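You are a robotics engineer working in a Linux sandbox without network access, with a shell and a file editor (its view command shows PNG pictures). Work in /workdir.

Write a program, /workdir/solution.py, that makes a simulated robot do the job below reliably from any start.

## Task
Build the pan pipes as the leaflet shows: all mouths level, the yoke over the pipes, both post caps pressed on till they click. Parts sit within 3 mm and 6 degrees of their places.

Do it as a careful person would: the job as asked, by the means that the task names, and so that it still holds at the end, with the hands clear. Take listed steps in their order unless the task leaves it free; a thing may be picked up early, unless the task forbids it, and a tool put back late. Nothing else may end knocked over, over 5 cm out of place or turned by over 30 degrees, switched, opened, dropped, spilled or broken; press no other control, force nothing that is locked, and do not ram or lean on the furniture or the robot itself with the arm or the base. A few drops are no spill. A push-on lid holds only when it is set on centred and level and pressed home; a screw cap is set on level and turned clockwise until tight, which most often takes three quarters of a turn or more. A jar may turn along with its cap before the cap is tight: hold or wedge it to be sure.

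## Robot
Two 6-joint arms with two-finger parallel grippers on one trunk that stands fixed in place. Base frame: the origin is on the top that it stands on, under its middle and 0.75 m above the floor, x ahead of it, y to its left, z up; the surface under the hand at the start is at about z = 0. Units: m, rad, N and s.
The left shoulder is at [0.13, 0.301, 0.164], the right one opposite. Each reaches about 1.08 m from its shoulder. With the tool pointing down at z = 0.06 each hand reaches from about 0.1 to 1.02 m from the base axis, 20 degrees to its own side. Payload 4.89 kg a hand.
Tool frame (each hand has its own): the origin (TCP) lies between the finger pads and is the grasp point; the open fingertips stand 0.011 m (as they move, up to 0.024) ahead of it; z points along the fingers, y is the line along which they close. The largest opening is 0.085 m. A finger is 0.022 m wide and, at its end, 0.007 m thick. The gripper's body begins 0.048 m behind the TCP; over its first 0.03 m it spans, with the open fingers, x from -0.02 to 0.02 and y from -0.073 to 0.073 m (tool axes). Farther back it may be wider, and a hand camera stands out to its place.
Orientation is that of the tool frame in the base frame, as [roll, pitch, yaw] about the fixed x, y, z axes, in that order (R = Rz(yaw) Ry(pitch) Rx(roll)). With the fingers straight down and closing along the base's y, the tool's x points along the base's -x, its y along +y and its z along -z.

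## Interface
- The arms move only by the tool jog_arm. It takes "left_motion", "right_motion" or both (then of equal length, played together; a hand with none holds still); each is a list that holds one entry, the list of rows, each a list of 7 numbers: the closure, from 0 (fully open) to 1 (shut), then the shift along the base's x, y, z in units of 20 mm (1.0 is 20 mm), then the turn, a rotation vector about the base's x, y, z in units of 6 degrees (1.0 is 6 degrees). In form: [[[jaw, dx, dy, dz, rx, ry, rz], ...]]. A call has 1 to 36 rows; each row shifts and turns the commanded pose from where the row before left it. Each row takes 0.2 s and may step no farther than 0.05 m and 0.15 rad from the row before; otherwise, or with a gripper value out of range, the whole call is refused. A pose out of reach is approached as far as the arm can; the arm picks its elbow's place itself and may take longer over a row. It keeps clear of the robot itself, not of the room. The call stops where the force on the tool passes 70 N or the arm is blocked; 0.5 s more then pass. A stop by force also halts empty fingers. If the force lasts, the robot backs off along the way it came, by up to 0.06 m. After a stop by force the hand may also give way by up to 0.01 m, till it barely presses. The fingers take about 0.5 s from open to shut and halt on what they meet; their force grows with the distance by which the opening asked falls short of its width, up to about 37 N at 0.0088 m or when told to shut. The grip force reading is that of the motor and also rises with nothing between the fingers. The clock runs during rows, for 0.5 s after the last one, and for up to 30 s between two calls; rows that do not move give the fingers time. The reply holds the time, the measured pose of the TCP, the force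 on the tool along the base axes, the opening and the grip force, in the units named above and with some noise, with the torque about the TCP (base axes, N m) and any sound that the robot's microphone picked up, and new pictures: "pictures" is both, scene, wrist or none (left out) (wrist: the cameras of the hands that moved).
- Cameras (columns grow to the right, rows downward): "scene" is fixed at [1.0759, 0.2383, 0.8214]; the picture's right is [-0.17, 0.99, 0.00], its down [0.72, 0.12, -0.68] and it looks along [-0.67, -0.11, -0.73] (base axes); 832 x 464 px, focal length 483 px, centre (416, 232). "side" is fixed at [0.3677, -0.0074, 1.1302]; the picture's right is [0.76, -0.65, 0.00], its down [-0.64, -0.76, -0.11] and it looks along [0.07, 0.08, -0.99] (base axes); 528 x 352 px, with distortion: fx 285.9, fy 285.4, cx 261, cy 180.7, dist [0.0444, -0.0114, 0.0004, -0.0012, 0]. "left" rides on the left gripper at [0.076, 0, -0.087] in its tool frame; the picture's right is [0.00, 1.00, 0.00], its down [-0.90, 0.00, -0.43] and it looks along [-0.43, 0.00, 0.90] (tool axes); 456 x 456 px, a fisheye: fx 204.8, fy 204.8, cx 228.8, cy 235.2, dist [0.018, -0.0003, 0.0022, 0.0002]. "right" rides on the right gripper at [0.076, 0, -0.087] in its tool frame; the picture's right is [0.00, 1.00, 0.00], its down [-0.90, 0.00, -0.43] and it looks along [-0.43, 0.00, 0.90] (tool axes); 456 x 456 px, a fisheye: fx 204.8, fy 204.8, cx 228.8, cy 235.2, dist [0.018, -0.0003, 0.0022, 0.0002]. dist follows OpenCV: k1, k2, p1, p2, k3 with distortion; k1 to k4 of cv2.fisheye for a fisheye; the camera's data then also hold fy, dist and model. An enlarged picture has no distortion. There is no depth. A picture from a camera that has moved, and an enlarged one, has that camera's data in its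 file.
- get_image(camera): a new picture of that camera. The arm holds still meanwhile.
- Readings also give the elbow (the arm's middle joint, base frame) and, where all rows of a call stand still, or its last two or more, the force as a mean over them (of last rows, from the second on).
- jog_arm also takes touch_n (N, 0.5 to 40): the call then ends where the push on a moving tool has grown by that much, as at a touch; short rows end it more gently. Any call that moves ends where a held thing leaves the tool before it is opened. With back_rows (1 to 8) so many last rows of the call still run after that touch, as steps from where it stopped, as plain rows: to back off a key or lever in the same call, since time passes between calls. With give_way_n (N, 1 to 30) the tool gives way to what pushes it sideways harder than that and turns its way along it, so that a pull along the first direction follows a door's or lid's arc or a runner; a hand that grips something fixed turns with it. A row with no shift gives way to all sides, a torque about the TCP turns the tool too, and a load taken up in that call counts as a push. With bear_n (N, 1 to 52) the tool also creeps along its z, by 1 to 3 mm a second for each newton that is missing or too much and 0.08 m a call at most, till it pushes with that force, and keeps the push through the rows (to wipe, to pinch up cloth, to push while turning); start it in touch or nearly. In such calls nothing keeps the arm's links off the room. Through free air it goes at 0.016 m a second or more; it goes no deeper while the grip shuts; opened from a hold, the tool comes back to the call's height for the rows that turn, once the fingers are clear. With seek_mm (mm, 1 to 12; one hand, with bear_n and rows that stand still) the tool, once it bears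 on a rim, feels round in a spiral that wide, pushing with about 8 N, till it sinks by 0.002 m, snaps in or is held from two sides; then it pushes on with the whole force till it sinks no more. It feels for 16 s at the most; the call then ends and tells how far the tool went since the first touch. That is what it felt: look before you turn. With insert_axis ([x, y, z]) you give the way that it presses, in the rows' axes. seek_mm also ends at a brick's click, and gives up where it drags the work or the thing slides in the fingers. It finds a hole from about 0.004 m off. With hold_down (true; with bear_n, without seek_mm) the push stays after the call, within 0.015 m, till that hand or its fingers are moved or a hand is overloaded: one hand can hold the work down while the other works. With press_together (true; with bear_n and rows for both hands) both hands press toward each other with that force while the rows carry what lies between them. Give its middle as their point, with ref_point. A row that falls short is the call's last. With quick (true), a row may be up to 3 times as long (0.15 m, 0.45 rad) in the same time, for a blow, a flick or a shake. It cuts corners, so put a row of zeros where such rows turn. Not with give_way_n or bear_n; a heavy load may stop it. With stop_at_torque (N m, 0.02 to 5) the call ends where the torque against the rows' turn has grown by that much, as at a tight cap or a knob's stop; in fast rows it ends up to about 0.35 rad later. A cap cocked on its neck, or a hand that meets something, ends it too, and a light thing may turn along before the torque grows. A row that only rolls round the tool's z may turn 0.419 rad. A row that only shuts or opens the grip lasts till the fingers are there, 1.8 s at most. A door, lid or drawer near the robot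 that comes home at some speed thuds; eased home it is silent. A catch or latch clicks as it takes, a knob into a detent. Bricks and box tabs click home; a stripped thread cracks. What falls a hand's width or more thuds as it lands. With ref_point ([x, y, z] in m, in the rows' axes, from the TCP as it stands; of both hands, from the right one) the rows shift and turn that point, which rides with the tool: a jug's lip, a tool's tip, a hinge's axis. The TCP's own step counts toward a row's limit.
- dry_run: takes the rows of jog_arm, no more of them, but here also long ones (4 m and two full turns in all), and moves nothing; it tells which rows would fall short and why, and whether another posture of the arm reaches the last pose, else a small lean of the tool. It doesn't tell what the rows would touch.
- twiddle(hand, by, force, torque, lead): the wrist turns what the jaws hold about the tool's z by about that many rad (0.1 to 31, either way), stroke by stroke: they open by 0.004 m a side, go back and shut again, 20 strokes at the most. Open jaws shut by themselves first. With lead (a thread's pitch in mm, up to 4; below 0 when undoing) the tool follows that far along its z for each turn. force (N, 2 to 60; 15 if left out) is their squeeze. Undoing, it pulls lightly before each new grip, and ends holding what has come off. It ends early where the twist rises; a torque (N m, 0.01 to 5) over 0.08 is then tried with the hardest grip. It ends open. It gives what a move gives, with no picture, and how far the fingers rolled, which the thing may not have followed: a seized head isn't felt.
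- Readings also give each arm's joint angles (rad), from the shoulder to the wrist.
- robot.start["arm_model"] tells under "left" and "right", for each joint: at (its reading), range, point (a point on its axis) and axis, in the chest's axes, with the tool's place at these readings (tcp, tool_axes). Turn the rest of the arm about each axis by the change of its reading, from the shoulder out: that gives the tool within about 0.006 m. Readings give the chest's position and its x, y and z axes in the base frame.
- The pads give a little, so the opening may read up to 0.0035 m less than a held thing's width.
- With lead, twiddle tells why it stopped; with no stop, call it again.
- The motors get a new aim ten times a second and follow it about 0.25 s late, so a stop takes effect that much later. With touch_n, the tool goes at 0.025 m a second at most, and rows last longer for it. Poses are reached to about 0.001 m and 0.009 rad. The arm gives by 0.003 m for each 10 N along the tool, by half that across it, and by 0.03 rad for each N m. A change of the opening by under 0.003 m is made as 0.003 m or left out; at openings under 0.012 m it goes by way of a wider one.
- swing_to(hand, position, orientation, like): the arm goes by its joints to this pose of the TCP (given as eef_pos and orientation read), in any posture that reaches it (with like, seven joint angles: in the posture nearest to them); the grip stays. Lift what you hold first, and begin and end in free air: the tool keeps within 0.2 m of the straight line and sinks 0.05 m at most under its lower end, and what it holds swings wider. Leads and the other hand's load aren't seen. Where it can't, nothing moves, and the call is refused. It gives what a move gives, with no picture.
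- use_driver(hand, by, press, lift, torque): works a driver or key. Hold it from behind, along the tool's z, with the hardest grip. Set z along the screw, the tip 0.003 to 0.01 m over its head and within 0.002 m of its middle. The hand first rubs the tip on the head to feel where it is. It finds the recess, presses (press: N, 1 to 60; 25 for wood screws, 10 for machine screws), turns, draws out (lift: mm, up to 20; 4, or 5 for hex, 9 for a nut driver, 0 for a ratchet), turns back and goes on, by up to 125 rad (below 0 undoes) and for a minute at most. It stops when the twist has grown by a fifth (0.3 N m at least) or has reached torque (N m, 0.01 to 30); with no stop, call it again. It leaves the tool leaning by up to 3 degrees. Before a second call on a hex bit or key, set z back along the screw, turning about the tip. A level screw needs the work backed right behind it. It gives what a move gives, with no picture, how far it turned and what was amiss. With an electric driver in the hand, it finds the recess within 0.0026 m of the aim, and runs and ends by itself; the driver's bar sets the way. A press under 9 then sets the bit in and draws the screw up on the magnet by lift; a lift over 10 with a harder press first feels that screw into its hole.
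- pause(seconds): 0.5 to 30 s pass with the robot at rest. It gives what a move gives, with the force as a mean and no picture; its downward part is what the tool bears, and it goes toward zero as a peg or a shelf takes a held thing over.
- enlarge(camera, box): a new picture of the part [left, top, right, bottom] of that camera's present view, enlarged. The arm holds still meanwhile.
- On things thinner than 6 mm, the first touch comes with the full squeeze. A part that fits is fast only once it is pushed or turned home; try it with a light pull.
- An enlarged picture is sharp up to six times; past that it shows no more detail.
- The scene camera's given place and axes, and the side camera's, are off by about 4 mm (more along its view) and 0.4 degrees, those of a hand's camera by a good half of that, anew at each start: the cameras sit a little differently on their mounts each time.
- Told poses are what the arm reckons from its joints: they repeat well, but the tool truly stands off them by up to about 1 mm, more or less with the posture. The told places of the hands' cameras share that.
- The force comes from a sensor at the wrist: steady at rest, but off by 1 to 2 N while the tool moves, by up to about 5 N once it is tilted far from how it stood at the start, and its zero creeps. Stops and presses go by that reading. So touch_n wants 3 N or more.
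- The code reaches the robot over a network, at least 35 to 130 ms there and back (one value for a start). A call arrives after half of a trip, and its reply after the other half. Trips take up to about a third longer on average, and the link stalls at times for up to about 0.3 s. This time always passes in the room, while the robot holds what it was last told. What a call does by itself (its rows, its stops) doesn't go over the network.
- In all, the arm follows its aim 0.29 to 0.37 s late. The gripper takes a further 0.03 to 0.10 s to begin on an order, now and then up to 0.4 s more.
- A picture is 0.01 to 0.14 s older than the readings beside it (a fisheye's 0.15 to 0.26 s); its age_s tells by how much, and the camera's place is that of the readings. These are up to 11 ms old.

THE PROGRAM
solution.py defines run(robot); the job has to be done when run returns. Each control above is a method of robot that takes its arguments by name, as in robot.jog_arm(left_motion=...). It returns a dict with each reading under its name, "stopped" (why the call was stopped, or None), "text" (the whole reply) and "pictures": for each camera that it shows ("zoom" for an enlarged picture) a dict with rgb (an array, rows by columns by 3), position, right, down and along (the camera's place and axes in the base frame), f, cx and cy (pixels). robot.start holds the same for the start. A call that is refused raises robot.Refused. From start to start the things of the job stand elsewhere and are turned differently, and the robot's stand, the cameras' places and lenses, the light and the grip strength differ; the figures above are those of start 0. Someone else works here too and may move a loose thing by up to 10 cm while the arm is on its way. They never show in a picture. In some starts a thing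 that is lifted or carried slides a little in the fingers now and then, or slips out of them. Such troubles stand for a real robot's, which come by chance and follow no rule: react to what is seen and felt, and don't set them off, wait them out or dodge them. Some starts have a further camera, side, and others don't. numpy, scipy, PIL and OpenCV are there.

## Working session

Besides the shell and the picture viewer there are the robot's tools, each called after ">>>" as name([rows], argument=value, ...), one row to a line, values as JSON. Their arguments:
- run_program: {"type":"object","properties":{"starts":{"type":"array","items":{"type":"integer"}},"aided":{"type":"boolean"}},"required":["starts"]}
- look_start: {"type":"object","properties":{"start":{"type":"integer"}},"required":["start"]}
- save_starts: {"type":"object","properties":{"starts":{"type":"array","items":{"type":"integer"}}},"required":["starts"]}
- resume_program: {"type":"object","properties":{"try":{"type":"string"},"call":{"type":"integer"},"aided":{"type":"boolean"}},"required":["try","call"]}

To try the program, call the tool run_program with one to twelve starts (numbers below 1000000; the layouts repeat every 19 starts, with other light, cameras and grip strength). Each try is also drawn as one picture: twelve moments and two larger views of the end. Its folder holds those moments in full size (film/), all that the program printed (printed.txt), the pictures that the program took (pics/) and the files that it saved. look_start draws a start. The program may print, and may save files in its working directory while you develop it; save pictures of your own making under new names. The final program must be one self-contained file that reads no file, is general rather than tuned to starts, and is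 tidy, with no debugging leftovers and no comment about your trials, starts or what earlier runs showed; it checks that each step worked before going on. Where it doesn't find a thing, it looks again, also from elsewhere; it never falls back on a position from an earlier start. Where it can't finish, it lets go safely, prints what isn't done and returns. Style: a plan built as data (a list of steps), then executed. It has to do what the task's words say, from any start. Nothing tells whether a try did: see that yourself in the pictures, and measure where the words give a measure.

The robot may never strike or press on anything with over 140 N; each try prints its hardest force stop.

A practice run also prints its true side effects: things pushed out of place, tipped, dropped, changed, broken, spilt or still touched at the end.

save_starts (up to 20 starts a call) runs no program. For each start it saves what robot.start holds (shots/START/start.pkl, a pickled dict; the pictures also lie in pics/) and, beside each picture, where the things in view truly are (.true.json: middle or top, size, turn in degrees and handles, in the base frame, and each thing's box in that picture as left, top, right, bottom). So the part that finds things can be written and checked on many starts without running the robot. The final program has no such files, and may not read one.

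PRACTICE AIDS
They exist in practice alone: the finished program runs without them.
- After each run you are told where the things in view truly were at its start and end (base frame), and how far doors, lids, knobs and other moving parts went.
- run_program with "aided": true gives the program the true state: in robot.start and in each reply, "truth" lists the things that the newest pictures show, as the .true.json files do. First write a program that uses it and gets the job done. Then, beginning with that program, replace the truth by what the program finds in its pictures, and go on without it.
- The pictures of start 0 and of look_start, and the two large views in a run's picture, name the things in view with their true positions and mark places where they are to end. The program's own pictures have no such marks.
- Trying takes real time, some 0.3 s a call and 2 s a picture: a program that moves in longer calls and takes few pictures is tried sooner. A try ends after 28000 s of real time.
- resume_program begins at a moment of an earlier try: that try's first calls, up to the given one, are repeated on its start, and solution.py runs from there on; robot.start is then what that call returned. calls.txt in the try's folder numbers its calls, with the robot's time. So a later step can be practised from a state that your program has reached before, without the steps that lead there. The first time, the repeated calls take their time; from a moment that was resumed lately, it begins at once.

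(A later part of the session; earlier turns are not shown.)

>>> resume_program(try="015_start0", call=233)

```text
start 0: the program ran to its end; ended at 480 s after 58 calls; force stops 0; side effects: none; picture: runs/016_start0/film.png
truly, at the start (base frame, m): do pipe middle [0.405, 0.27, 0.096], turned -90.0 degrees; re pipe middle [0.305, -0.15, 0.087], turned -90.0 degrees; mi pipe middle [0.305, 0.34, 0.079], turned -90.0 degrees; fa pipe middle [0.405, -0.22, 0.075], turned -90.0 degrees; sol pipe middle [0.305, 0.27, 0.069], turned -90.0 degrees; la pipe middle [0.305, -0.29, 0.063], turned -90.0 degrees; si pipe middle [0.305, 0.41, 0.057], turned -90.0 degrees; high do pipe middle [0.405, -0.15, 0.055], turned -90.0 degrees; high re pipe middle [0.405, 0.34, 0.051], turned -90.0 degrees; pipe yoke middle [0.215, 0.06, 0.025], turned -90.0 degrees; post cap middle [0.371, 0.419, 0.017], turned 10.0 degrees; post cap middle [0.173, 0.074, 0.017], turned 159.0 degrees; electric pencil sharpener start key middle [0.555, 0.212, 0.112], slid to -0.0 (shut 0.0, open 0.003); battery charger middle [0.578, -0.03, 0.014], turned -90.0 degrees; battery charger plug middle [0.745, -0.1, 0.075], turned -90.0 degrees; electric pencil sharpener middle [0.59, 0.2, 0.055], turned -90.0 degrees
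truly, at the end (base frame, m): do pipe middle [0.361, 0.141, 0.11], turned -90.0 degrees; re pipe middle [0.361, 0.12, 0.119], turned -90.0 degrees; mi pipe middle [0.361, 0.1, 0.127], turned -90.0 degrees; fa pipe middle [0.36, 0.08, 0.131], turned -90.0 degrees; sol pipe middle [0.361, 0.06, 0.137], turned -90.0 degrees; la pipe middle [0.361, 0.039, 0.143], turned -90.0 degrees; si pipe middle [0.361, 0.018, 0.148], turned -90.0 degrees; high do pipe middle [0.361, -0.003, 0.151], turned -90.0 degrees; high re pipe middle [0.361, -0.023, 0.155], turned -90.0 degrees; pipe yoke middle [0.36, 0.06, 0.159], turned -90.0 degrees; post cap middle [0.361, 0.165, 0.171], turned 14.0 degrees; post cap middle [0.361, -0.047, 0.171], turned 160.0 degrees; pan pipe frame middle [0.361, 0.059, 0.09], turned -90.0 degrees; pan pipe work board middle [0.325, 0.06, 0.016], turned -90.0 degrees; battery charger middle [0.578, -0.03, 0.014], turned -90.0 degrees; electric pencil sharpener start key middle [0.555, 0.212, 0.112], slid to -0.0 (shut 0.0, open 0.003)
truly, parts that move: electric pencil sharpener start key slides from 0 (shut) to 3 (open) mm: -0 at the start, -0 to -0 on the way, -0 at the end; bar lamp arm turns from 0 (shut) to 50 (open) degrees: -0 at the start, -0 to -0 on the way, -0 at the end; desk stapler lever turns from 0 (shut) to 20 (open) degrees: -0 at the start, -0 to -0 on the way, -0 at the end; electric pencil sharpener shavings drawer slides from 0 (shut) to 70 (open) mm: 0 at the start, 0 to 0 on the way, 0 at the end; label printer battery cover turns from 0 (shut) to 115 (open) degrees: 0 at the start, 0 to 0 on the way, 0 at the end; label printer letter q key slides from 0 (shut) to 3 (open) mm: -0 at the start, -0 to -0 on the way, -0 at the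 end; label printer letter w key slides from 0 (shut) to 3 (open) mm: -0 at the start, -0 to -0 on the way, -0 at the end; label printer letter a key slides from 0 (shut) to 3 (open) mm: -0 at the start, -0 to -0 on the way, -0 at the end
```

```bash
cd /workdir && wc -l src/*.py dev/*.py && cat build.sh && cat dev/t1.py && cat devlib.py
```

```text
   45 src/a_head.py
  237 src/b_view.py
  188 src/c_arm.py
  172 src/d_find.py
  188 src/e_parts.py
  331 src/f_job.py
   28 dev/t1.py
 1189 total
#!/bin/bash
# build.sh [dev override file]
cat /workdir/src/*.py > /workdir/solution.py
if [ -n "$1" ]; then cat /workdir/devlib.py "$1" >> /workdir/solution.py; fi
RESUME = ("015_start0", 13)
def run(robot):
    import traceback
    plan=[("locate_board",),("locate_kit",),("measure_frame",)]+[("fit_pipe",i) for i in range(9)]+[("fit_yoke",),("fit_cap",0),("fit_cap",1)]
    job=Job.__new__(Job); first=0
    def state():
        d={k:v for k,v in job.__dict__.items()}
        return d
    class P(pickle.Pickler):
        def persistent_id(s,o):
            if o is robot: return 'robot'
            if isinstance(o,type) and o.__name__ in globals() and globals()[o.__name__] is o and o.__module__==Job.__module__: return o.__name__
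        def reducer_override(s,o):
            if type(o).__module__==Job.__module__ and not isinstance(o,type): return (object.__new__,(type(o),),o.__dict__)
            return NotImplemented
    class U(pickle.Unpickler):
        def persistent_load(s,k): return robot if k=='robot' else globals()[k]
    if RESUME:
        first=RESUME[1]; job.__dict__.update(U(open(f'/workdir/runs/{RESUME[0]}/state{first}.pkl','rb')).load())
    else: job.__init__(robot)
    try:
        for n,(name,*a) in list(enumerate(plan))[first:]:
            try:
                P(open(f'state{n}.pkl','wb')).dump(state())
            except Exception as e: print('nostate',repr(e))
            print("STEP",n,name,a,job.arms[0].readings['time']); getattr(job,name)(*a)
    except Exception:
        print(traceback.format_exc())

import pickle, builtins
def print(*a):
    with open('log.txt','a') as f: builtins.print(*a,file=f)
np.set_printoptions(suppress=True,precision=1,linewidth=200)
def keep(name,views): pickle.dump([v.picture for v in views],open(name+'.pkl','wb'))
```

```bash
cd /workdir && cat src/a_head.py src/b_view.py src/c_arm.py
```

```text
"""Builds the pan pipes: nine pipes from the longest to the shortest, the yoke, the two post caps.

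The hand cameras find the parts and are calibrated on the spot. Each part is measured again where
it lies and once more in the fingers, by fitting its outline to the picture's edges.
"""
import itertools

import cv2
import numpy as np
from scipy import ndimage
from scipy.optimize import least_squares
from scipy.spatial.transform import Rotation

# ---------------------------------------------------------------- the kit (m)

BOARD_HALF = np.array([0.40, 0.17])
BOARD_TOP, BORDER = 0.009, 0.006
HOLDER_HALF, HOLDER_TOP = 0.016, 0.031

NOTES = ("do", "re", "mi", "fa", "sol", "la", "si", "high do", "high re")
LENGTHS = 0.16388 * 2 ** (-np.array([0, 2, 4, 5, 7, 9, 11, 12, 14]) / 12) + 0.010
PIPE_RADIUS, BORE_RADIUS = 0.008, 0.0059

# The frame's origin lies under its middle on the table; its x runs from the lowest socket to the highest.
FRAME_HALF, FRAME_PLATE = np.array([0.125, 0.04]), 0.019
PITCH, STEP_HALF = 0.0205, 0.014
SOCKET_X = PITCH * np.arange(-4, 5)
SOCKET_RADIUS, SOCKET_DEPTH = 0.0082, 0.018
MOUTH_LEVEL = 0.197
RIMS = np.c_[SOCKET_X, np.zeros(9), MOUTH_LEVEL - LENGTHS + SOCKET_DEPTH]
POST_X, POST_RADIUS, SHOULDER = 0.106, 0.007, 0.155
PIN_RADIUS, PIN_TOP = 0.0029, 0.172

# A part's origin is the middle of its top; its z points up.
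YOKE_HALF, YOKE_THICK, YOKE_REST = np.array([0.118, 0.016]), 0.008, 0.029
YOKE_HOLE, PIN_HOLE = 0.0093, 0.0037
CAP_RADIUS, CAP_HEIGHT = 0.008, 0.015

# ---------------------------------------------------------------- the hand (m, tool axes)

OPENING, FINGERTIP = 0.085, 0.024
CAMERA_PLACE = np.array([0.0754, 0.0, -0.087])
CAMERA_PITCH = 0.445


# ---------------------------------------------------------------- geometry

UP = np.array([0.0, 0.0, 1.0])


def turn(vector):
    return Rotation.from_rotvec(vector).as_matrix()


def turn_of(matrix):
    return Rotation.from_matrix(matrix).as_rotvec()


def unit(v):
    return v / np.linalg.norm(v, axis=-1, keepdims=True)


def wrap(angle):
    return (angle + np.pi) % (2 * np.pi) - np.pi


def ring(radius, centre=(0, 0, 0), n=32):
    a = np.arange(n) * 2 * np.pi / n
    return np.c_[radius * np.cos(a), radius * np.sin(a), np.zeros(n)] + centre


def lathe(profile, centre=(0, 0, 0), n=48):
    """Points on a body of revolution; the profile lists (radius, height)."""
    return np.vstack([ring(r, UP * z + centre, n) for r, z in profile])


def polygon(corners, spacing):
    """Points all round a closed line through the corners."""
    return np.vstack([np.linspace(a, b, 1 + int(np.linalg.norm(b - a) / spacing), endpoint=False)
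                      for a, b in zip(corners, np.roll(corners, -1, 0))])


def rectangle(half, height, spacing):
    return polygon(np.array([(*half * s, height) for s in ((1, 1), (-1, 1), (-1, -1), (1, -1))]), spacing)


def at_height(eye, points, height):
    """Where the rays from the eye through the points pass the height."""
    return eye + (points - eye) * (height - eye[2]) / (points - eye)[..., 2:]


class Pose:
    """A rigid placement: position p and axes R."""

    def __init__(self, p=(0, 0, 0), R=np.eye(3)):
        self.p, self.R = np.array(p, float), np.array(R, float)

    @staticmethod
    def flat(p, yaw=0.0):
        return Pose(p, turn(UP * yaw))

    def __call__(self, points):
        return np.asarray(points, float) @ self.R.T + self.p

    def __mul__(self, other):
        return Pose(self(other.p), self.R @ other.R)

    def inverse(self):
        return Pose(-self.R.T @ self.p, self.R.T)

    def shifted(self, d):
        return Pose(self.p + d, self.R)

    def nudged(self, x):
        """Shifted by x[:3] along and turned by x[3:] about its own axes."""
        return self * Pose(x[:3], turn(x[3:]))

    @property
    def yaw(self):
        return np.arctan2(self.R[1, 0], self.R[0, 0])

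    @property
    def lean(self):
        return np.arccos(np.clip(self.R[2, 2], -1, 1))


# ---------------------------------------------------------------- pictures

class Lens:
    """What is learnt about a camera: its mounting error and its colour balance."""

    def __init__(self):
        self.error = np.zeros(6)
        self.gain = np.ones(3)
        self.calibrated = False


class View:
    """A picture together with the camera that took it."""

    def __init__(self, picture, lens):
        self.picture, self.lens = picture, lens
        axes = np.array([picture["right"], picture["down"], picture["along"]]).T
        self.told = Pose(picture["position"], Rotation.from_matrix(axes).as_matrix())
        self.focal = np.array([picture["f"], picture.get("fy", picture["f"])])
        self.centre = np.array([picture["cx"], picture["cy"]]) - 0.5
        self.size = np.array(picture["rgb"].shape[1::-1])
        self.layers = {}

    @property
    def camera(self):
        return self.told.nudged(self.lens.error)

    def project(self, points):
        q = self.camera.inverse()(points)
        model, k = self.picture.get("model"), self.picture.get("dist")
        if model == "fisheye":
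            r = np.maximum(np.hypot(q[..., 0], q[..., 1]), 1e-9)
            t = np.arctan2(r, q[..., 2])
            u = q[..., :2] * (t * np.polyval([*k[::-1], 1], t * t) / r)[..., None]
        else:
            u = q[..., :2] / np.maximum(q[..., 2:], 1e-3)
            if model == "radial":
                u = u * np.polyval([k[4], k[1], k[0], 1], np.minimum((u * u).sum(-1), 2))[..., None]
        return u * self.focal + self.centre

    def shows(self, pixels, margin=2):
        inside = ((pixels >= margin) & (pixels < self.size - 1 - margin)).all(-1)
        if self.picture.get("model") == "fisheye":
            inside &= np.linalg.norm(pixels - self.centre, axis=-1) < 0.5 * self.size[0]
        return inside

    def clear(self, pixels):
        """Which pixels show the room, and not the camera's own open hand."""
        aside, down = np.moveaxis((pixels - self.centre) / self.focal, -1, 0)
        hand = (down > 0.29) | ((down > 0.09) & (abs(abs(aside) - 0.41) < 0.14))
        return self.shows(pixels, 4) & ~(hand & (self.picture.get("model") == "fisheye"))

    def layer(self, name):
        """One colour measure of the picture, in which the mat and the table are low."""
        if name not in self.layers:
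            rgb = cv2.GaussianBlur(self.picture["rgb"].astype(np.float32), (0, 0), 0.7)
            r, g, b = (rgb * self.lens.gain.astype(np.float32)).transpose(2, 0, 1) / 255
            self.layers[name] = {
                "light": lambda: (r + g + b) / 3,
                "yellow": lambda: (r + g) / 2 - b,
                "warm": lambda: (r - b) / (r + b + 0.15),
                "red": lambda: (r - g) / (r + g + 0.15),
                "gold": lambda: (g - b) / (g + b + 0.15),
            }[name]()
        return self.layers[name]

    def sample(self, name, pixels):
        return ndimage.map_coordinates(self.layer(name), [pixels[..., 1], pixels[..., 0]],
                                       order=1, mode="nearest")


# ---------------------------------------------------------------- fitting outlines to edges

class Outline:
    """Points of a part's model at which a colour measure falls along the given picture normals.

    Where the layer names several measures, they may change either way.
    """

    def __init__(self, view, layer, points, normals):
        self.view, self.layer, self.points, self.normals = view, layer, points, normals

    def only(self, keep):
        return Outline(self.view, self.layer, self.points[keep], self.normals[keep])


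def loop(view, pose, layer, points, hole=False):
    """A closed convex edge round something bright in the layer, or round a hole in it."""
    u = view.project(pose(points))
    along = unit(unit(np.roll(u, -1, 0) - u) + unit(u - np.roll(u, 1, 0)))
    normals = np.c_[along[:, 1], -along[:, 0]]
    outward = np.sign((normals * (u - u.mean(0))).sum())
    return Outline(view, layer, points, normals * (-outward if hole else outward))


def silhouette(view, pose, layer, points, spacing=0.002):
    """The contour that the view has of the convex body round the points."""
    hull = points[cv2.convexHull(view.project(pose(points)).astype(np.float32), returnPoints=False)[:, 0]]
    return loop(view, pose, layer, polygon(hull, spacing))


def find_edges(outline, pose, reach, least):
    """The steepest fall within reach (m) of each point; returns the points kept and their pixels."""
    view, world = outline.view, pose(outline.points)
    u = view.project(world)
    per_metre = np.linalg.norm(view.project(world + view.camera.R[:, 0] * 1e-4) - u, axis=1) / 1e-4
    span = np.maximum(reach * per_metre, 2.0)
    steps = np.linspace(-1, 1, 41)
    lines = u[:, None] + (span[:, None] * steps)[..., None] * outline.normals[:, None]
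    offset = outline.normals[:, None] * 0.75
    falls = [view.sample(name, lines - offset) - view.sample(name, lines + offset) for name in outline.layer.split()]
    fall = falls[0] if len(falls) == 1 else np.linalg.norm(falls, axis=0)
    best = np.clip((fall * (1 - 0.4 * steps ** 2)).argmax(1), 1, len(steps) - 2)
    rows = np.arange(len(u))
    for _ in range(4):
        best = np.clip(best + np.sign(fall[rows, best + 1] - fall[rows, best - 1]).astype(int)
                       * (np.maximum(fall[rows, best + 1], fall[rows, best - 1]) > fall[rows, best]),
                       1, len(steps) - 2)
    a, b, c = (fall[rows, best + k] for k in (-1, 0, 1))
    shown = view.shows(u, 4)
    keep = shown & (b >= np.maximum(a, c)) & (b > least)
    where = steps[best] + (steps[1] - steps[0]) * 0.5 * (a - c) / np.minimum(a - 2 * b + c, -1e-9)
    pixels = u + (where * span)[:, None] * outline.normals
    return outline.only(keep), pixels[keep], per_metre[keep], shown.sum()


def fit_pose(pose, outlines, doubt, reaches=(0.003, 0.002, 0.001, 0.0007), least=0.012, snug=0.0004):
    """Moves the pose till outlines(pose) lie on the pictures' edges.

    doubt holds the expected error along and about the pose's own axes; 0 fixes that motion.
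    Returns the pose and the share of outline points that have an edge within snug (m).
    """
    doubt = np.array(doubt, float)
    free, x, share = doubt > 0, np.zeros(6), 0.0
    for reach in reaches:
        now = pose.nudged(x)
        found = [find_edges(o, now, reach, least) for o in outlines(now) if len(o.points)]
        if sum(len(pixels) for _, pixels, _, _ in found) < 8:
            return now, 0.0

        def misses(x):
            placed = pose.nudged(x)
            return np.concatenate([((o.view.project(placed(o.points)) - pixels) * o.normals).sum(1) / scale
                                   for o, pixels, scale, _ in found])

        for _ in range(5):
            miss = misses(x)
            slope = np.array([(misses(x + 1e-6 * e) - miss) / 1e-6 for e in np.eye(6)[free]]).T
            weight = 1 / (0.0003 ** 2 * (1 + (miss / (0.25 * reach)) ** 2))
            prior = 1 / doubt[free] ** 2
            x[free] -= np.linalg.solve(slope.T * weight @ slope + np.diag(prior),
                                       slope.T @ (weight * miss) + prior * x[free])
        share = (abs(misses(x)) < snug).sum() / max(1, sum(shown for *_, shown in found))
    return pose.nudged(x), share


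# ---------------------------------------------------------------- arms

class Trouble(Exception):
    """A step did not work out."""


class Slipped(Trouble):
    """The carried part has left the fingers."""


def tool_axes(heading, tilt=0.0):
    """Fingers down, the camera on the heading's side; a tilt swings the fingers toward that side."""
    return turn(UP * heading) @ np.diag([1.0, -1.0, -1.0]) @ turn([0, tilt, 0])


def heading_of(axes):
    return np.arctan2(axes[0, 1], -axes[1, 1]) % (2 * np.pi)


def clipped(v, most):
    return v * min(1.0, most / max(np.linalg.norm(v), 1e-12))


class Arm:
    """One arm with its gripper and camera; it keeps track of the commanded pose."""

    MOUNT = Pose(CAMERA_PLACE, turn([0, -CAMERA_PITCH, 0]) @ turn(UP * np.pi / 2))
    JOINTS = [0, 1, 3, 4, 5, 6]

    def __init__(self, robot, side, readings):
        self.robot, self.side, self.readings = robot, side, readings
        self.lens = Lens()
        self.fisheye = robot.start["pictures"][side]
        self.aim, self.jaw, self.holding = self.pose, 0.0, False
        model = robot.start["arm_model"][side]
        chest = Pose(readings["chest position"], np.array(readings["chest axes"]).T)
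        self.rest = np.array(model["at"])[self.JOINTS]
        self.limits = np.array(model["range"])[self.JOINTS]
        self.points = chest(np.array(model["point"])[self.JOINTS])
        self.axes = unit(np.array(model["axis"])[self.JOINTS] @ chest.R.T)
        self.tool = chest * Pose(model["tcp"], Rotation.from_matrix(np.array(model["tool_axes"]).T).as_matrix())
        self.base = self.points[0] * [1, 1, 0]

    # -- readings

    def read(self, name):
        return np.array(self.readings[f"{self.side}_{name}"])

    @property
    def pose(self):
        return Pose(self.read("eef_pos"), Rotation.from_euler("xyz", self.read("orientation")).as_matrix())

    @property
    def width(self):
        return float(self.read("grip_width"))

    # -- kinematics

    def chain(self, angles):
        """The tool's pose, and a point and the axis of each joint."""
        moved, points, axes = Pose(), [], []
        for point, axis, angle in zip(self.points, self.axes, angles - self.rest):
            points.append(moved(point))
            axes.append(moved.R @ axis)
            spin = turn(axis * angle)
            moved = moved * Pose(point - spin @ point, spin)
        return moved * self.tool, np.array(points), np.array(axes)

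    def solve(self, goal):
        """Joint angles for the pose in the present posture, or None where there are none."""
        angles = self.rest.copy()
        for waypoint in self.route(self.tool, goal, 0.1, 0.4, sweep=True) + [goal] * 6:
            tool, points, axes = self.chain(angles)
            miss = np.r_[waypoint.p - tool.p, turn_of(waypoint.R @ tool.R.T)]
            slope = np.r_[np.cross(axes, tool.p - points).T, axes.T]
            angles += clipped(np.linalg.solve(slope.T @ slope + 1e-5 * np.eye(6), slope.T @ miss), 0.9)
        inside = (angles > self.limits[:, 0] + 0.1) & (angles < self.limits[:, 1] - 0.1)
        return angles if np.linalg.norm(miss) < 1e-3 and inside.all() and angles[2] > 0.3 else None

    def route(self, start, goal, step, swing, sweep=False):
        """Evenly spaced poses up to the goal: on a straight line, or sweeping round the arm's base."""
        headings = heading_of(start.R), heading_of(goal.R)
        leans = [turn(-UP * h) @ pose.R for h, pose in zip(headings, (start, goal))]
        lean = turn_of(leans[1] @ leans[0].T)
        a, b = (complex(*(pose.p - self.base)[:2]) for pose in (start, goal))
        arc = np.angle(b / a)
        length = np.linalg.norm(goal.p - start.p)
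        if sweep:
            length = np.linalg.norm([arc * max(abs(a), abs(b)), abs(b) - abs(a), goal.p[2] - start.p[2]])
        angle = np.hypot(headings[1] - headings[0], np.linalg.norm(lean))
        count = int(max(1, np.ceil(length / step), np.ceil(angle / swing)))
        poses = []
        for t in np.arange(1, count + 1) / count:
            p = start.p + t * (goal.p - start.p)
            if sweep:
                c = (abs(a) + t * (abs(b) - abs(a))) * np.exp(1j * (np.angle(a) + t * arc))
                p[:2] = self.base[:2] + [c.real, c.imag]
            poses.append(Pose(p, turn(UP * (headings[0] + t * (headings[1] - headings[0]))) @ turn(t * lean) @ leans[0]))
        return poses

    def rows(self, poses):
        return [[float(v) for v in (self.jaw, *((b.p - a.p) / 0.02), *(turn_of(b.R @ a.R.T) / np.radians(6)))]
                for a, b in zip([self.aim] + poses, poses)]

    # -- motion

    def follow(self, poses, **options):
        """Runs through the poses, one a row; returns the last reply."""
        for first in range(0, len(poses), 36):
            part = poses[first:first + 36]
            reply = self.robot.jog_arm(**{f"{self.side}_motion": [self.rows(part)]}, **options)
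            self.readings.update(reply)
            now = self.pose
            if reply["stopped"] or "bear_n" in options:
                nearest = min(part, key=lambda q: np.linalg.norm(q.p - now.p) + np.linalg.norm(turn_of(q.R @ now.R.T)))
                self.aim = Pose(now.p, nearest.R)
            else:
                self.aim = part[-1]
            # The arm rests within a small band round its command; what lies beyond is the command's own drift.
            self.aim = Pose(now.p + clipped(self.aim.p - now.p, 0.0012),
                            turn(clipped(turn_of(self.aim.R @ now.R.T), 0.008)) @ now.R)
            if self.holding and self.width < 0.010:
                self.holding = False
                raise Slipped("the part slipped out of the fingers")
            if reply["stopped"]:
                break
        return reply

    def path(self, goals, step=0.035, sweep=False):
        poses = [self.aim]
        for goal in goals:
            poses += self.route(poses[-1], goal, step, 0.13, sweep)
        return poses[1:]

    def move(self, *goals, step=0.035, sweep=False, **options):
        """Moves through free air and comes to rest."""
        for _ in range(3):
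            reply = self.follow(self.path(goals, step, sweep) + [goals[-1]] * 4, **options)
            if reply["stopped"]:
                break
            if np.linalg.norm(self.pose.p - goals[-1].p) < 0.002:
                return
            print("   again", (self.pose.p - goals[-1].p) * 1000)
            goals = goals[-1:]
        raise Trouble(f"the {self.side} hand fell short: {reply['stopped'] or 'out of reach'}")

    def travel(self, goal, height):
        """Rises to the height, sweeps over to the goal and comes down on it."""
        self.move(*self.arch(goal, height), sweep=True)

    def arch(self, goal, height):
        return [Pose([*pose.p[:2], max(height, pose.p[2])], pose.R) for pose in (self.aim, goal)] + [goal]

    def set_opening(self, width):
        self.jaw = float(np.clip(1 - width / OPENING, 0, 1))
        self.holding = self.holding and width == 0
        self.follow([self.aim] * 3)

    def objection(self, *goals):
        """Why the arm could not go through the goals from here, or None."""
        poses = [self.aim]
        for goal in goals:
            poses += self.route(poses[-1], goal, 0.15, 0.6, True)
        reply = self.robot.dry_run(**{f"{self.side}_motion": [self.rows(poses[1:])]})
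        return reply.get(f"{self.side} hand would fall short")

    # -- camera

    def look(self):
        return View(self.robot.get_image(camera=self.side)["pictures"][self.side], self.lens)

    def zoom(self, points, margin=0.008):
        """An enlarged picture that holds the points."""
        camera = self.pose * self.MOUNT
        whole = View({**self.fisheye, "position": camera.p, "right": camera.R[:, 0],
                      "down": camera.R[:, 1], "along": camera.R[:, 2]}, self.lens)
        u = whole.project((np.atleast_2d(points)[:, None] + ring(margin, n=8)).reshape(-1, 3))
        low = np.clip(np.floor(u.min(0)), 0, whole.size - 16)
        high = np.clip(np.ceil(u.max(0)), low + 16, whole.size)
        reply = self.robot.enlarge(camera=self.side, box=[int(v) for v in (*low, *high)])
        return View(reply["pictures"]["zoom"], self.lens)

    def camera_over(self, point, height, heading):
        """The tool pose that puts the camera straight over the point, the TCP at the height."""
        axes = tool_axes(heading)
        return Pose([*(np.array(point)[:2] - (axes @ CAMERA_PLACE)[:2]), height], axes)
```

```bash
cd /workdir && cat src/d_find.py src/e_parts.py
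```

```text
# ---------------------------------------------------------------- finding the parts from afar

MAT_COLOUR = np.array([110.0, 116.0, 132.0])


class Grid:
    """A level raster, on which views are laid over one another."""

    def __init__(self, pose, half, cell):
        x, y = np.meshgrid(*(np.arange(-h, h + cell / 2, cell) for h in half), indexing="ij")
        self.pose, self.cell = pose, cell
        self.points = pose(np.stack([x, y, 0 * x], -1)) * [1, 1, 0]

    def stack(self, views, layer, height):
        """The layer in each view, as if all lay at the height; NaN where a view doesn't show the place."""
        sheets = []
        for view in views:
            pixels = view.project(self.points + UP * height)
            sheets.append(np.where(view.clear(pixels), view.sample(layer, pixels), np.nan))
        return np.array(sheets, np.float32)

    def near(self, pose, half):
        return (abs(pose.inverse()(self.points)[..., :2]) < half).all(-1)

    def mean(self, values, mask):
        """The mean of the known values under the mask, moved to each cell; NaN where few are known."""
        known, kernel = np.isfinite(values), mask.astype(np.float32) / mask.sum()
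        total, share = (cv2.filter2D(v.astype(np.float32), -1, kernel, borderType=cv2.BORDER_CONSTANT)
                        for v in (np.where(known, values, 0), known))
        return np.where(share > 0.4, total / np.maximum(share, 0.4), np.nan)

    def stencil(self, radius, yaw=0.0):
        n = int(np.ceil(radius / self.cell))
        x, y = np.mgrid[-n:n + 1, -n:n + 1] * self.cell
        return x * np.cos(yaw) + y * np.sin(yaw), y * np.cos(yaw) - x * np.sin(yaw)

    def rectangle(self, values, half, band):
        """The place where a rectangle stands out most from the band round it, and by how much."""
        best, contrast = None, -np.inf
        for yaw in np.radians(np.arange(-90, 90, 3)):
            x, y = self.stencil(np.linalg.norm(half + band), yaw)
            beyond = np.maximum(abs(x) - half[0], abs(y) - half[1])
            score = np.nan_to_num(self.mean(values, beyond < 0) - self.mean(values, (beyond > 0) & (beyond < band)), nan=-1)
            if score.max() > contrast:
                best, contrast = Pose.flat(self.points.reshape(-1, 3)[score.argmax()], self.pose.yaw + yaw), score.max()
        return best, contrast

    def spots(self, values, inner, outer, least):
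        """How much small round things stand out, and where, of those that do by at least so much."""
        distance = np.hypot(*self.stencil(outer))
        score = np.nan_to_num(self.mean(values, distance < inner)
                              - self.mean(values, (distance > outer - 0.004) & (distance <= outer)), nan=-1)
        peaks = (score == ndimage.maximum_filter(score, footprint=distance < outer)) & (score > least)
        return zip(score[peaks], self.points[peaks])


def ranked(sheets, share):
    """For each cell, the value that this share of the views which show it fall short of."""
    count = np.isfinite(sheets).sum(0)
    index = np.round(share * np.maximum(count - 1, 0)).astype(int)
    return np.take_along_axis(np.sort(sheets, 0), index[None], 0)[0]


def find_board(views):
    """The blue mat that the kit is laid out on."""
    grid = Grid(Pose((0.45, 0.1, 0)), (0.45, 0.9), 0.01)
    votes = []
    for warmth in grid.stack(views, "warm", BOARD_TOP):
        if np.isfinite(warmth).any():
            blue = np.nanquantile(warmth, 0.6) - warmth
            votes.append(np.where(np.isfinite(blue) & (blue > -0.07), (blue > 0.045) & (blue < 0.2), np.nan))
    board, contrast = grid.rectangle(np.nan_to_num(ranked(np.array(votes), 0.6), nan=0.4), BOARD_HALF, 0.04)
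    return board if contrast > 0.4 else None


def balance(views, board):
    """Sets the camera's gains so that the mat gets its known colour."""
    points = Grid(board, BOARD_HALF - 0.02, 0.01).points.reshape(-1, 3) + UP * BOARD_TOP
    colours = []
    for view in views:
        pixels = view.project(points)
        u = pixels[view.clear(pixels)].round().astype(int)
        colours.append(view.picture["rgb"][u[:, 1], u[:, 0]].astype(float))
        view.layers.clear()
    colours = np.vstack(colours)
    blue = colours[:, 2] / (colours[:, 0] + 10)
    views[0].lens.gain = MAT_COLOUR / np.median(colours[blue > np.quantile(blue, 0.3)], 0)


def fit_board(views, board):
    """The board's exact place, from where the mat meets its wooden border."""
    def outlines(pose):
        edges = [loop(view, pose, "warm", rectangle(BOARD_HALF - BORDER, BOARD_TOP, 0.02), hole=True) for view in views]
        return [edge.only(edge.view.clear(edge.view.project(pose(edge.points)))) for edge in edges]

    return fit_pose(board, outlines, [0.02, 0.02, 0, 0, 0, 0.05], (0.02, 0.014, 0.008))[0]


def floor_at(board, point):
    return BOARD_TOP if (abs(board.inverse()(point)[:2]) < BOARD_HALF + 0.003).all() else 0.0


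def find_frame(views, board):
    grid = Grid(board, BOARD_HALF + 0.05, 0.003)
    frame, contrast = grid.rectangle(np.clip(ranked(grid.stack(views, "warm", FRAME_PLATE), 0.3), -0.05, 0.1), FRAME_HALF, 0.015)
    if contrast < 0.06:
        return None

    def darkness(pose):
        middles, rims = pose(RIMS), pose(RIMS[:, None] + [(0, -0.011, 0), (0, 0.011, 0)])
        return sum(((view.sample("light", view.project(rims)).mean(1) - view.sample("light", view.project(middles)))
                    * view.clear(view.project(middles))).sum() for view in views)

    shifts = [(dx, dy, 0) for dx in np.arange(-2, 3) * 0.003 for dy in np.arange(-2, 3) * 0.003]
    return max((frame * Pose.flat(shift, yaw) for shift in shifts for yaw in (0, np.pi)), key=darkness)


def find_yoke(views, board, frame):
    grid = Grid(board, BOARD_HALF + 0.12, 0.003)
    values = np.clip(ranked(grid.stack(views, "red", YOKE_REST), 0.6), -0.03, 0.1)
    values[grid.near(frame, FRAME_HALF + 0.01)] = np.nan
    yoke, contrast = grid.rectangle(values, YOKE_HALF, 0.012)
    return yoke.shifted(UP * YOKE_REST) if contrast > 0.025 else None


def mouth_score(views, middles, core=0.001):
    """How much the places look like a pipe's mouth, in the three views that see them most steeply."""
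    scores, slants = [], []
    for view in views:
        bore, rim = (view.project(middles[..., None, :] + ring(r, n=n)) for r, n in ((core, 4), (0.007, 8)))
        bright, clear = np.sort(view.sample("light", rim), -1)[..., :6].mean(-1), view.clear(rim).all(-1)
        golden = np.clip(np.sort(view.sample("gold", rim), -1)[..., :6].mean(-1) / 0.15, 0, 1)
        scores.append(clear * golden * (bright - view.sample("light", bore).mean(-1)) / (bright + 0.1))
        slants.append(np.where(clear, unit(middles - view.camera.p)[..., 2], 0))
    return np.take_along_axis(np.array(scores), np.argsort(slants, 0)[:3], 0).mean(0)


def find_pipes(views, board, frame, lengths):
    """The mouths of the pipes of these lengths that stand outside the frame, or None if some don't show."""
    grid = Grid(board, BOARD_HALF + 0.12, 0.002)
    golden = np.min([ranked(grid.stack(views, "gold", z), 0.2) for z in (0.025, 0.04, 0.055)], 0) > 0.1
    places = grid.points[ndimage.binary_dilation(golden, iterations=2) & ~grid.near(frame, FRAME_HALF)]
    middles = places[:, None] + UP * np.arange(0.072, 0.2, 0.003)[:, None]
    scores, found = mouth_score(views, middles), []
    while len(found) < len(lengths) + 2 and scores.size and scores.max() > 0.17:
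        rough, score = middles.reshape(-1, 3)[scores.argmax()], scores.max()
        scores[np.linalg.norm(places - rough * [1, 1, 0], axis=1) < 0.022] = 0
        fine = rough + np.mgrid[-2:3, -2:3, -4:5].reshape(3, -1).T * 0.0007
        mouth = fine[mouth_score(views, fine, 0.0025).argmax()]
        found.append((mouth[2] - floor_at(board, mouth), score, mouth))
    print("mouths", np.array([(*m * 1000, s * 100) for _, s, m in found]).T)
    matches = []
    for choice in itertools.combinations(sorted(found, key=lambda f: -f[0]), len(lengths)):
        heights, scores, mouths = zip(*choice)
        excess = np.array(heights) - lengths
        misfit = abs(excess - (-0.001 if views[0].lens.calibrated else np.median(excess)))
        if misfit.max() < 0.004:
            matches.append((sum(scores) - 50 * misfit.sum(), mouths))
    return max(matches, key=lambda match: match[0])[1] if matches else None


def find_caps(views, board, known):
    """The tops of small golden things that stand clear of the known points, the plainest first."""
    grid, found = Grid(board, BOARD_HALF + 0.14, 0.002), []
    for floor in (0.0, BOARD_TOP):
        values = np.minimum(ranked(grid.stack(views, "gold", floor + 0.008), 0.4), 0.25)
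        found += [(score, place + UP * (floor + CAP_HEIGHT)) for score, place in grid.spots(values, 0.006, 0.017, 0.06)
                  if floor_at(board, place) == floor and np.linalg.norm((known - place)[:, :2], axis=1).min() > 0.008]
    print("caps", [(round(s, 2), p * 1000) for s, p in sorted(found, key=lambda f: -f[0])][:6])
    return [top for _, top in sorted(found, key=lambda f: -f[0])]


# ---------------------------------------------------------------- the parts' shapes

def block(low, high, spacing=0.005):
    """Points that fill a box."""
    axes = [np.linspace(a, b, 2 + int(abs(b - a) / spacing)) for a, b in zip(low, high)]
    return np.stack(np.meshgrid(*axes), -1).reshape(-1, 3)


def column(radius, low, high, centre=(0, 0, 0)):
    return lathe([(radius, z) for z in np.linspace(low, high, 2 + int((high - low) / 0.005))], centre, 12)


def frame_body():
    steps = [block((x - PITCH / 2, -STEP_HALF, 0), (x + PITCH / 2, STEP_HALF, z)) for x, _, z in RIMS]
    posts = [column(POST_RADIUS, 0, PIN_TOP, (x, 0, 0)) for x in (-POST_X, POST_X)]
    return np.vstack([block((*-FRAME_HALF, 0), (*FRAME_HALF, FRAME_PLATE)), *steps, *posts])


def over_steps(points, eye):
    """Which points of the frame no higher step hides from the eye (frame axes)."""
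    rays = points[:, None] + np.linspace(0.002, 0.12, 60)[:, None] * unit(eye - points)[:, None]
    step = np.round(rays[..., 0] / PITCH).astype(int) + 4
    inside = (step >= 0) & (step < 9) & (abs(rays[..., 1]) < STEP_HALF + 0.001)
    return ~(inside & (rays[..., 2] < RIMS[np.clip(step, 0, 8), 2] + 0.001)).any(1)


def hole_outlines(view, pose, layer, middle, radius, depth):
    """What shows of a hole's bottom: the parts of its upper and lower edge that lie within the other."""
    eye, ends = pose.inverse()(view.camera.p), (middle, middle - UP * depth)
    edges = [loop(view, pose, layer, ring(radius, end), hole=True) for end in ends]
    return [edge.only(np.linalg.norm(at_height(eye, edge.points, other[2]) - other, axis=1) < radius - 0.0003)
            for edge, other in zip(edges, ends[::-1])]


def socket_outline(view, frame, index):
    rim = loop(view, frame, "light", ring(SOCKET_RADIUS, RIMS[index]), hole=True)
    return rim.only(over_steps(rim.points, frame.inverse()(view.camera.p)))


def pin_outline(view, frame, end):
    profile = [(PIN_RADIUS, SHOULDER + 0.001), (PIN_RADIUS, PIN_TOP - 0.0007), (PIN_RADIUS - 0.0007, PIN_TOP)]
    return silhouette(view, frame, "gold", lathe(profile, (end * POST_X, 0, 0), 24), 0.0005)


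def mouth_outline(view, pose):
    return loop(view, pose, "light", ring(BORE_RADIUS), hole=True)


class Part:
    """A loose part. WIDTH is what the fingers close on, GAPE how far they open, BITE how far down they take it."""

    def __init__(self, name, height, pose):
        self.name, self.height, self.pose = name, height, pose
        self.foot = -UP * height

    def grasp(self, floor, heading, tilt, aside):
        """The tool pose that takes the part so far aside of the fingertips' middle, away from the camera."""
        axes, tip = tool_axes(heading, tilt), self.pose.p - UP * self.BITE
        tip[2] = max(tip[2], floor + 0.002 + (0.011 - aside) * np.sin(tilt))
        return Pose(tip - axes @ (-aside, 0, FINGERTIP), axes)

    def headings(self):
        return np.radians(np.arange(15, 360, 15))


class Pipe(Part):
    WIDTH, GAPE, BITE = 2 * PIPE_RADIUS, 0.038, 0.036
    DOUBT_IN_HAND = [0.003, 0.003, 0.003, 0.03, 0.03, 0]

    def __init__(self, index, pose=None):
        super().__init__(f"{NOTES[index]} pipe", LENGTHS[index], pose)
        self.index, self.body = index, column(PIPE_RADIUS, -self.height, 0)

    def spot(self, arm, reach):
        seen = spot_mouth(arm.zoom(self.pose.p, reach + 0.01), self.pose.p, reach)
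        return None if seen is None else Pose(seen)

    def look_in_hand(self, arm, pose):
        top, bottom = arm.zoom(pose.p, 0.018), arm.zoom(pose([self.foot, self.foot + UP * 0.03]), 0.025)
        tube = lathe([(PIPE_RADIUS - 0.001, -self.height), (PIPE_RADIUS, 0.001 - self.height), (PIPE_RADIUS, 0)])

        def outlines(pose):
            side = silhouette(bottom, pose, "gold", tube)
            return [mouth_outline(top, pose), side.only(side.points[:, 2] < 0.04 - self.height)]

        return outlines


class Yoke(Part):
    WIDTH, GAPE, BITE = 2 * YOKE_HALF[1], 0.046, 0.014
    DOUBT_IN_HAND = [0.004, 0.001, 0.002, 0.001, 0.004, 0.01]

    def __init__(self, pose=None):
        super().__init__("yoke", YOKE_THICK, pose)
        self.body = block((*-YOKE_HALF, -YOKE_THICK), (*YOKE_HALF, 0))

    def headings(self):
        return (self.pose.yaw + np.array([0, np.pi])) % (2 * np.pi)

    def outlines(self, view, pose):
        layer, faces = "light red", [rectangle(YOKE_HALF, z, 1) for z in (0, -YOKE_THICK)]
        holes = [(x, YOKE_HOLE) for x in SOCKET_X] + [(x, PIN_HOLE) for x in (-POST_X, POST_X)]
        return [silhouette(view, pose, layer, np.vstack(faces), 0.003)] + [
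            edge for x, radius in holes for edge in hole_outlines(view, pose, layer, np.array([x, 0, 0]), radius, YOKE_THICK)]

    def look(self, arm, pose, margin):
        """Outlines of the half that lies on the camera's side."""
        end = np.sign(pose.R[:, 0] @ arm.pose.R[:, 0])
        view = arm.zoom(pose([(end * 0.035, 0, 0), (end * YOKE_HALF[0], 0, 0)]), margin)
        return lambda pose: [edge.only(end * edge.points[:, 0] > 0.02) for edge in self.outlines(view, pose)]

    def spot(self, arm, reach):
        outlines = self.look(arm, self.pose, 0.025)
        pose, share = fit_pose(self.pose, outlines, [0.005, 0.005, 0, 0, 0, 0.03], (0.006, 0.004, 0.002, 0.001, 0.0007))
        print("  yoke", pose.p * 1000, np.degrees(pose.yaw), round(share, 2))
        return pose if share > 0.4 else None

    def look_in_hand(self, arm, pose):
        return self.look(arm, pose, 0.025)


class Cap(Part):
    WIDTH, GAPE, BITE = 2 * CAP_RADIUS, 0.032, 0.0125
    DOUBT_IN_HAND = [0.003, 0.003, 0.0002, 0, 0, 0]
    SHAPE = lathe([(CAP_RADIUS, -CAP_HEIGHT), (CAP_RADIUS, -0.0055), (0.0077, -0.0035), (0.0069, -0.0019),
                   (0.0057, -0.0008), (0.004, -0.0003), (0.001, 0)])

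    def __init__(self, pose=None):
        super().__init__("post cap", CAP_HEIGHT, pose)
        self.body = column(CAP_RADIUS, -CAP_HEIGHT, 0)

    def spot(self, arm, reach):
        view, middle = arm.zoom(self.pose.p, reach + 0.02), self.pose.p - UP * CAP_HEIGHT / 2
        grid = Grid(Pose(middle), (reach + 0.017,) * 2, 0.001)
        spots = grid.spots(np.minimum(grid.stack([view], "gold", middle[2])[0], 0.25), 0.006, 0.017, 0.06)
        for _, place in sorted(spots, key=lambda spot: -spot[0])[:3]:
            pose, share = fit_pose(Pose(place + UP * self.pose.p[2]), lambda p: [silhouette(view, p, "gold", self.SHAPE)],
                                   [0.004, 0.004, 0, 0, 0, 0], snug=0.0007)
            print("  cap", pose.p * 1000, round(share, 2))
            if share > 0.5:
                return pose
        return None

    def look_in_hand(self, arm, pose):
        view = arm.zoom(pose([(0, 0, 0), self.foot]), 0.018)

        def outlines(pose):
            edge = silhouette(view, pose, "gold", self.SHAPE, 0.001)
            return [edge.only(abs((pose(edge.points) - pose.p) @ arm.pose.R[:, 1]) < 0.0065)]

        return outlines


def spot_mouth(view, guess, reach):
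    """Where the view shows a pipe's mouth near the guess and at its height; None if it doesn't."""
    places = Grid(Pose(guess), (reach, reach), 0.001).points.reshape(-1, 3) + UP * guess[2]
    scores = mouth_score([view], places, 0.0045)
    pose, share = fit_pose(Pose(places[scores.argmax()]), lambda pose: [mouth_outline(view, pose)],
                           [0.006, 0.006, 0.006, 0, 0, 0])
    seen = at_height(view.camera.p, pose.p, guess[2])
    print("  spot", (seen - guess) * 1000, round((pose.p - guess)[2] * 1000, 1), round(scores.max(), 2), round(share, 2))
    return seen if scores.max() > 0.15 and share > 0.6 else None


def tool_for(grip, top, heading, yaw=None):
    """The tool pose that holds a part upright with its top there; grip is the part's pose in tool axes."""
    spin = heading - heading_of(grip.R.T)
    if yaw is not None:
        spin = yaw + np.pi * np.round((spin - yaw) / np.pi)
    return Pose.flat(top, spin) * grip.inverse()


def hand_boxes(gape):
    """Boxes (low, high) round the hand, in tool axes, for fingers that stand so far apart."""
    half = gape / 2
    fingers = [((-0.011, s * half, -0.016), (0.011, s * (half + 0.008), 0.023)) for s in (-1, 1)]
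    links = [((-0.014, s * half, -0.048), (0.014, s * (half + 0.030), -0.014)) for s in (-1, 1)]
    rest = [((-0.02, -0.066, -0.085), (0.02, 0.066, -0.04)), ((-0.038, -0.038, -0.2), (0.038, 0.038, -0.07)),
            ((-0.054, -0.025, -0.118), (0.097, 0.025, -0.08)), ((-0.07, -0.07, -0.3), (0.07, 0.07, -0.19))]
    return [(np.minimum(a, b), np.maximum(a, b)) for a, b in fingers + links + rest]


def clearance(tool, gape, obstacles):
    points = tool.inverse()(obstacles)
    return min(np.linalg.norm(np.maximum(np.maximum(low - points, points - high), 0), axis=1).min()
               for low, high in hand_boxes(gape))
```

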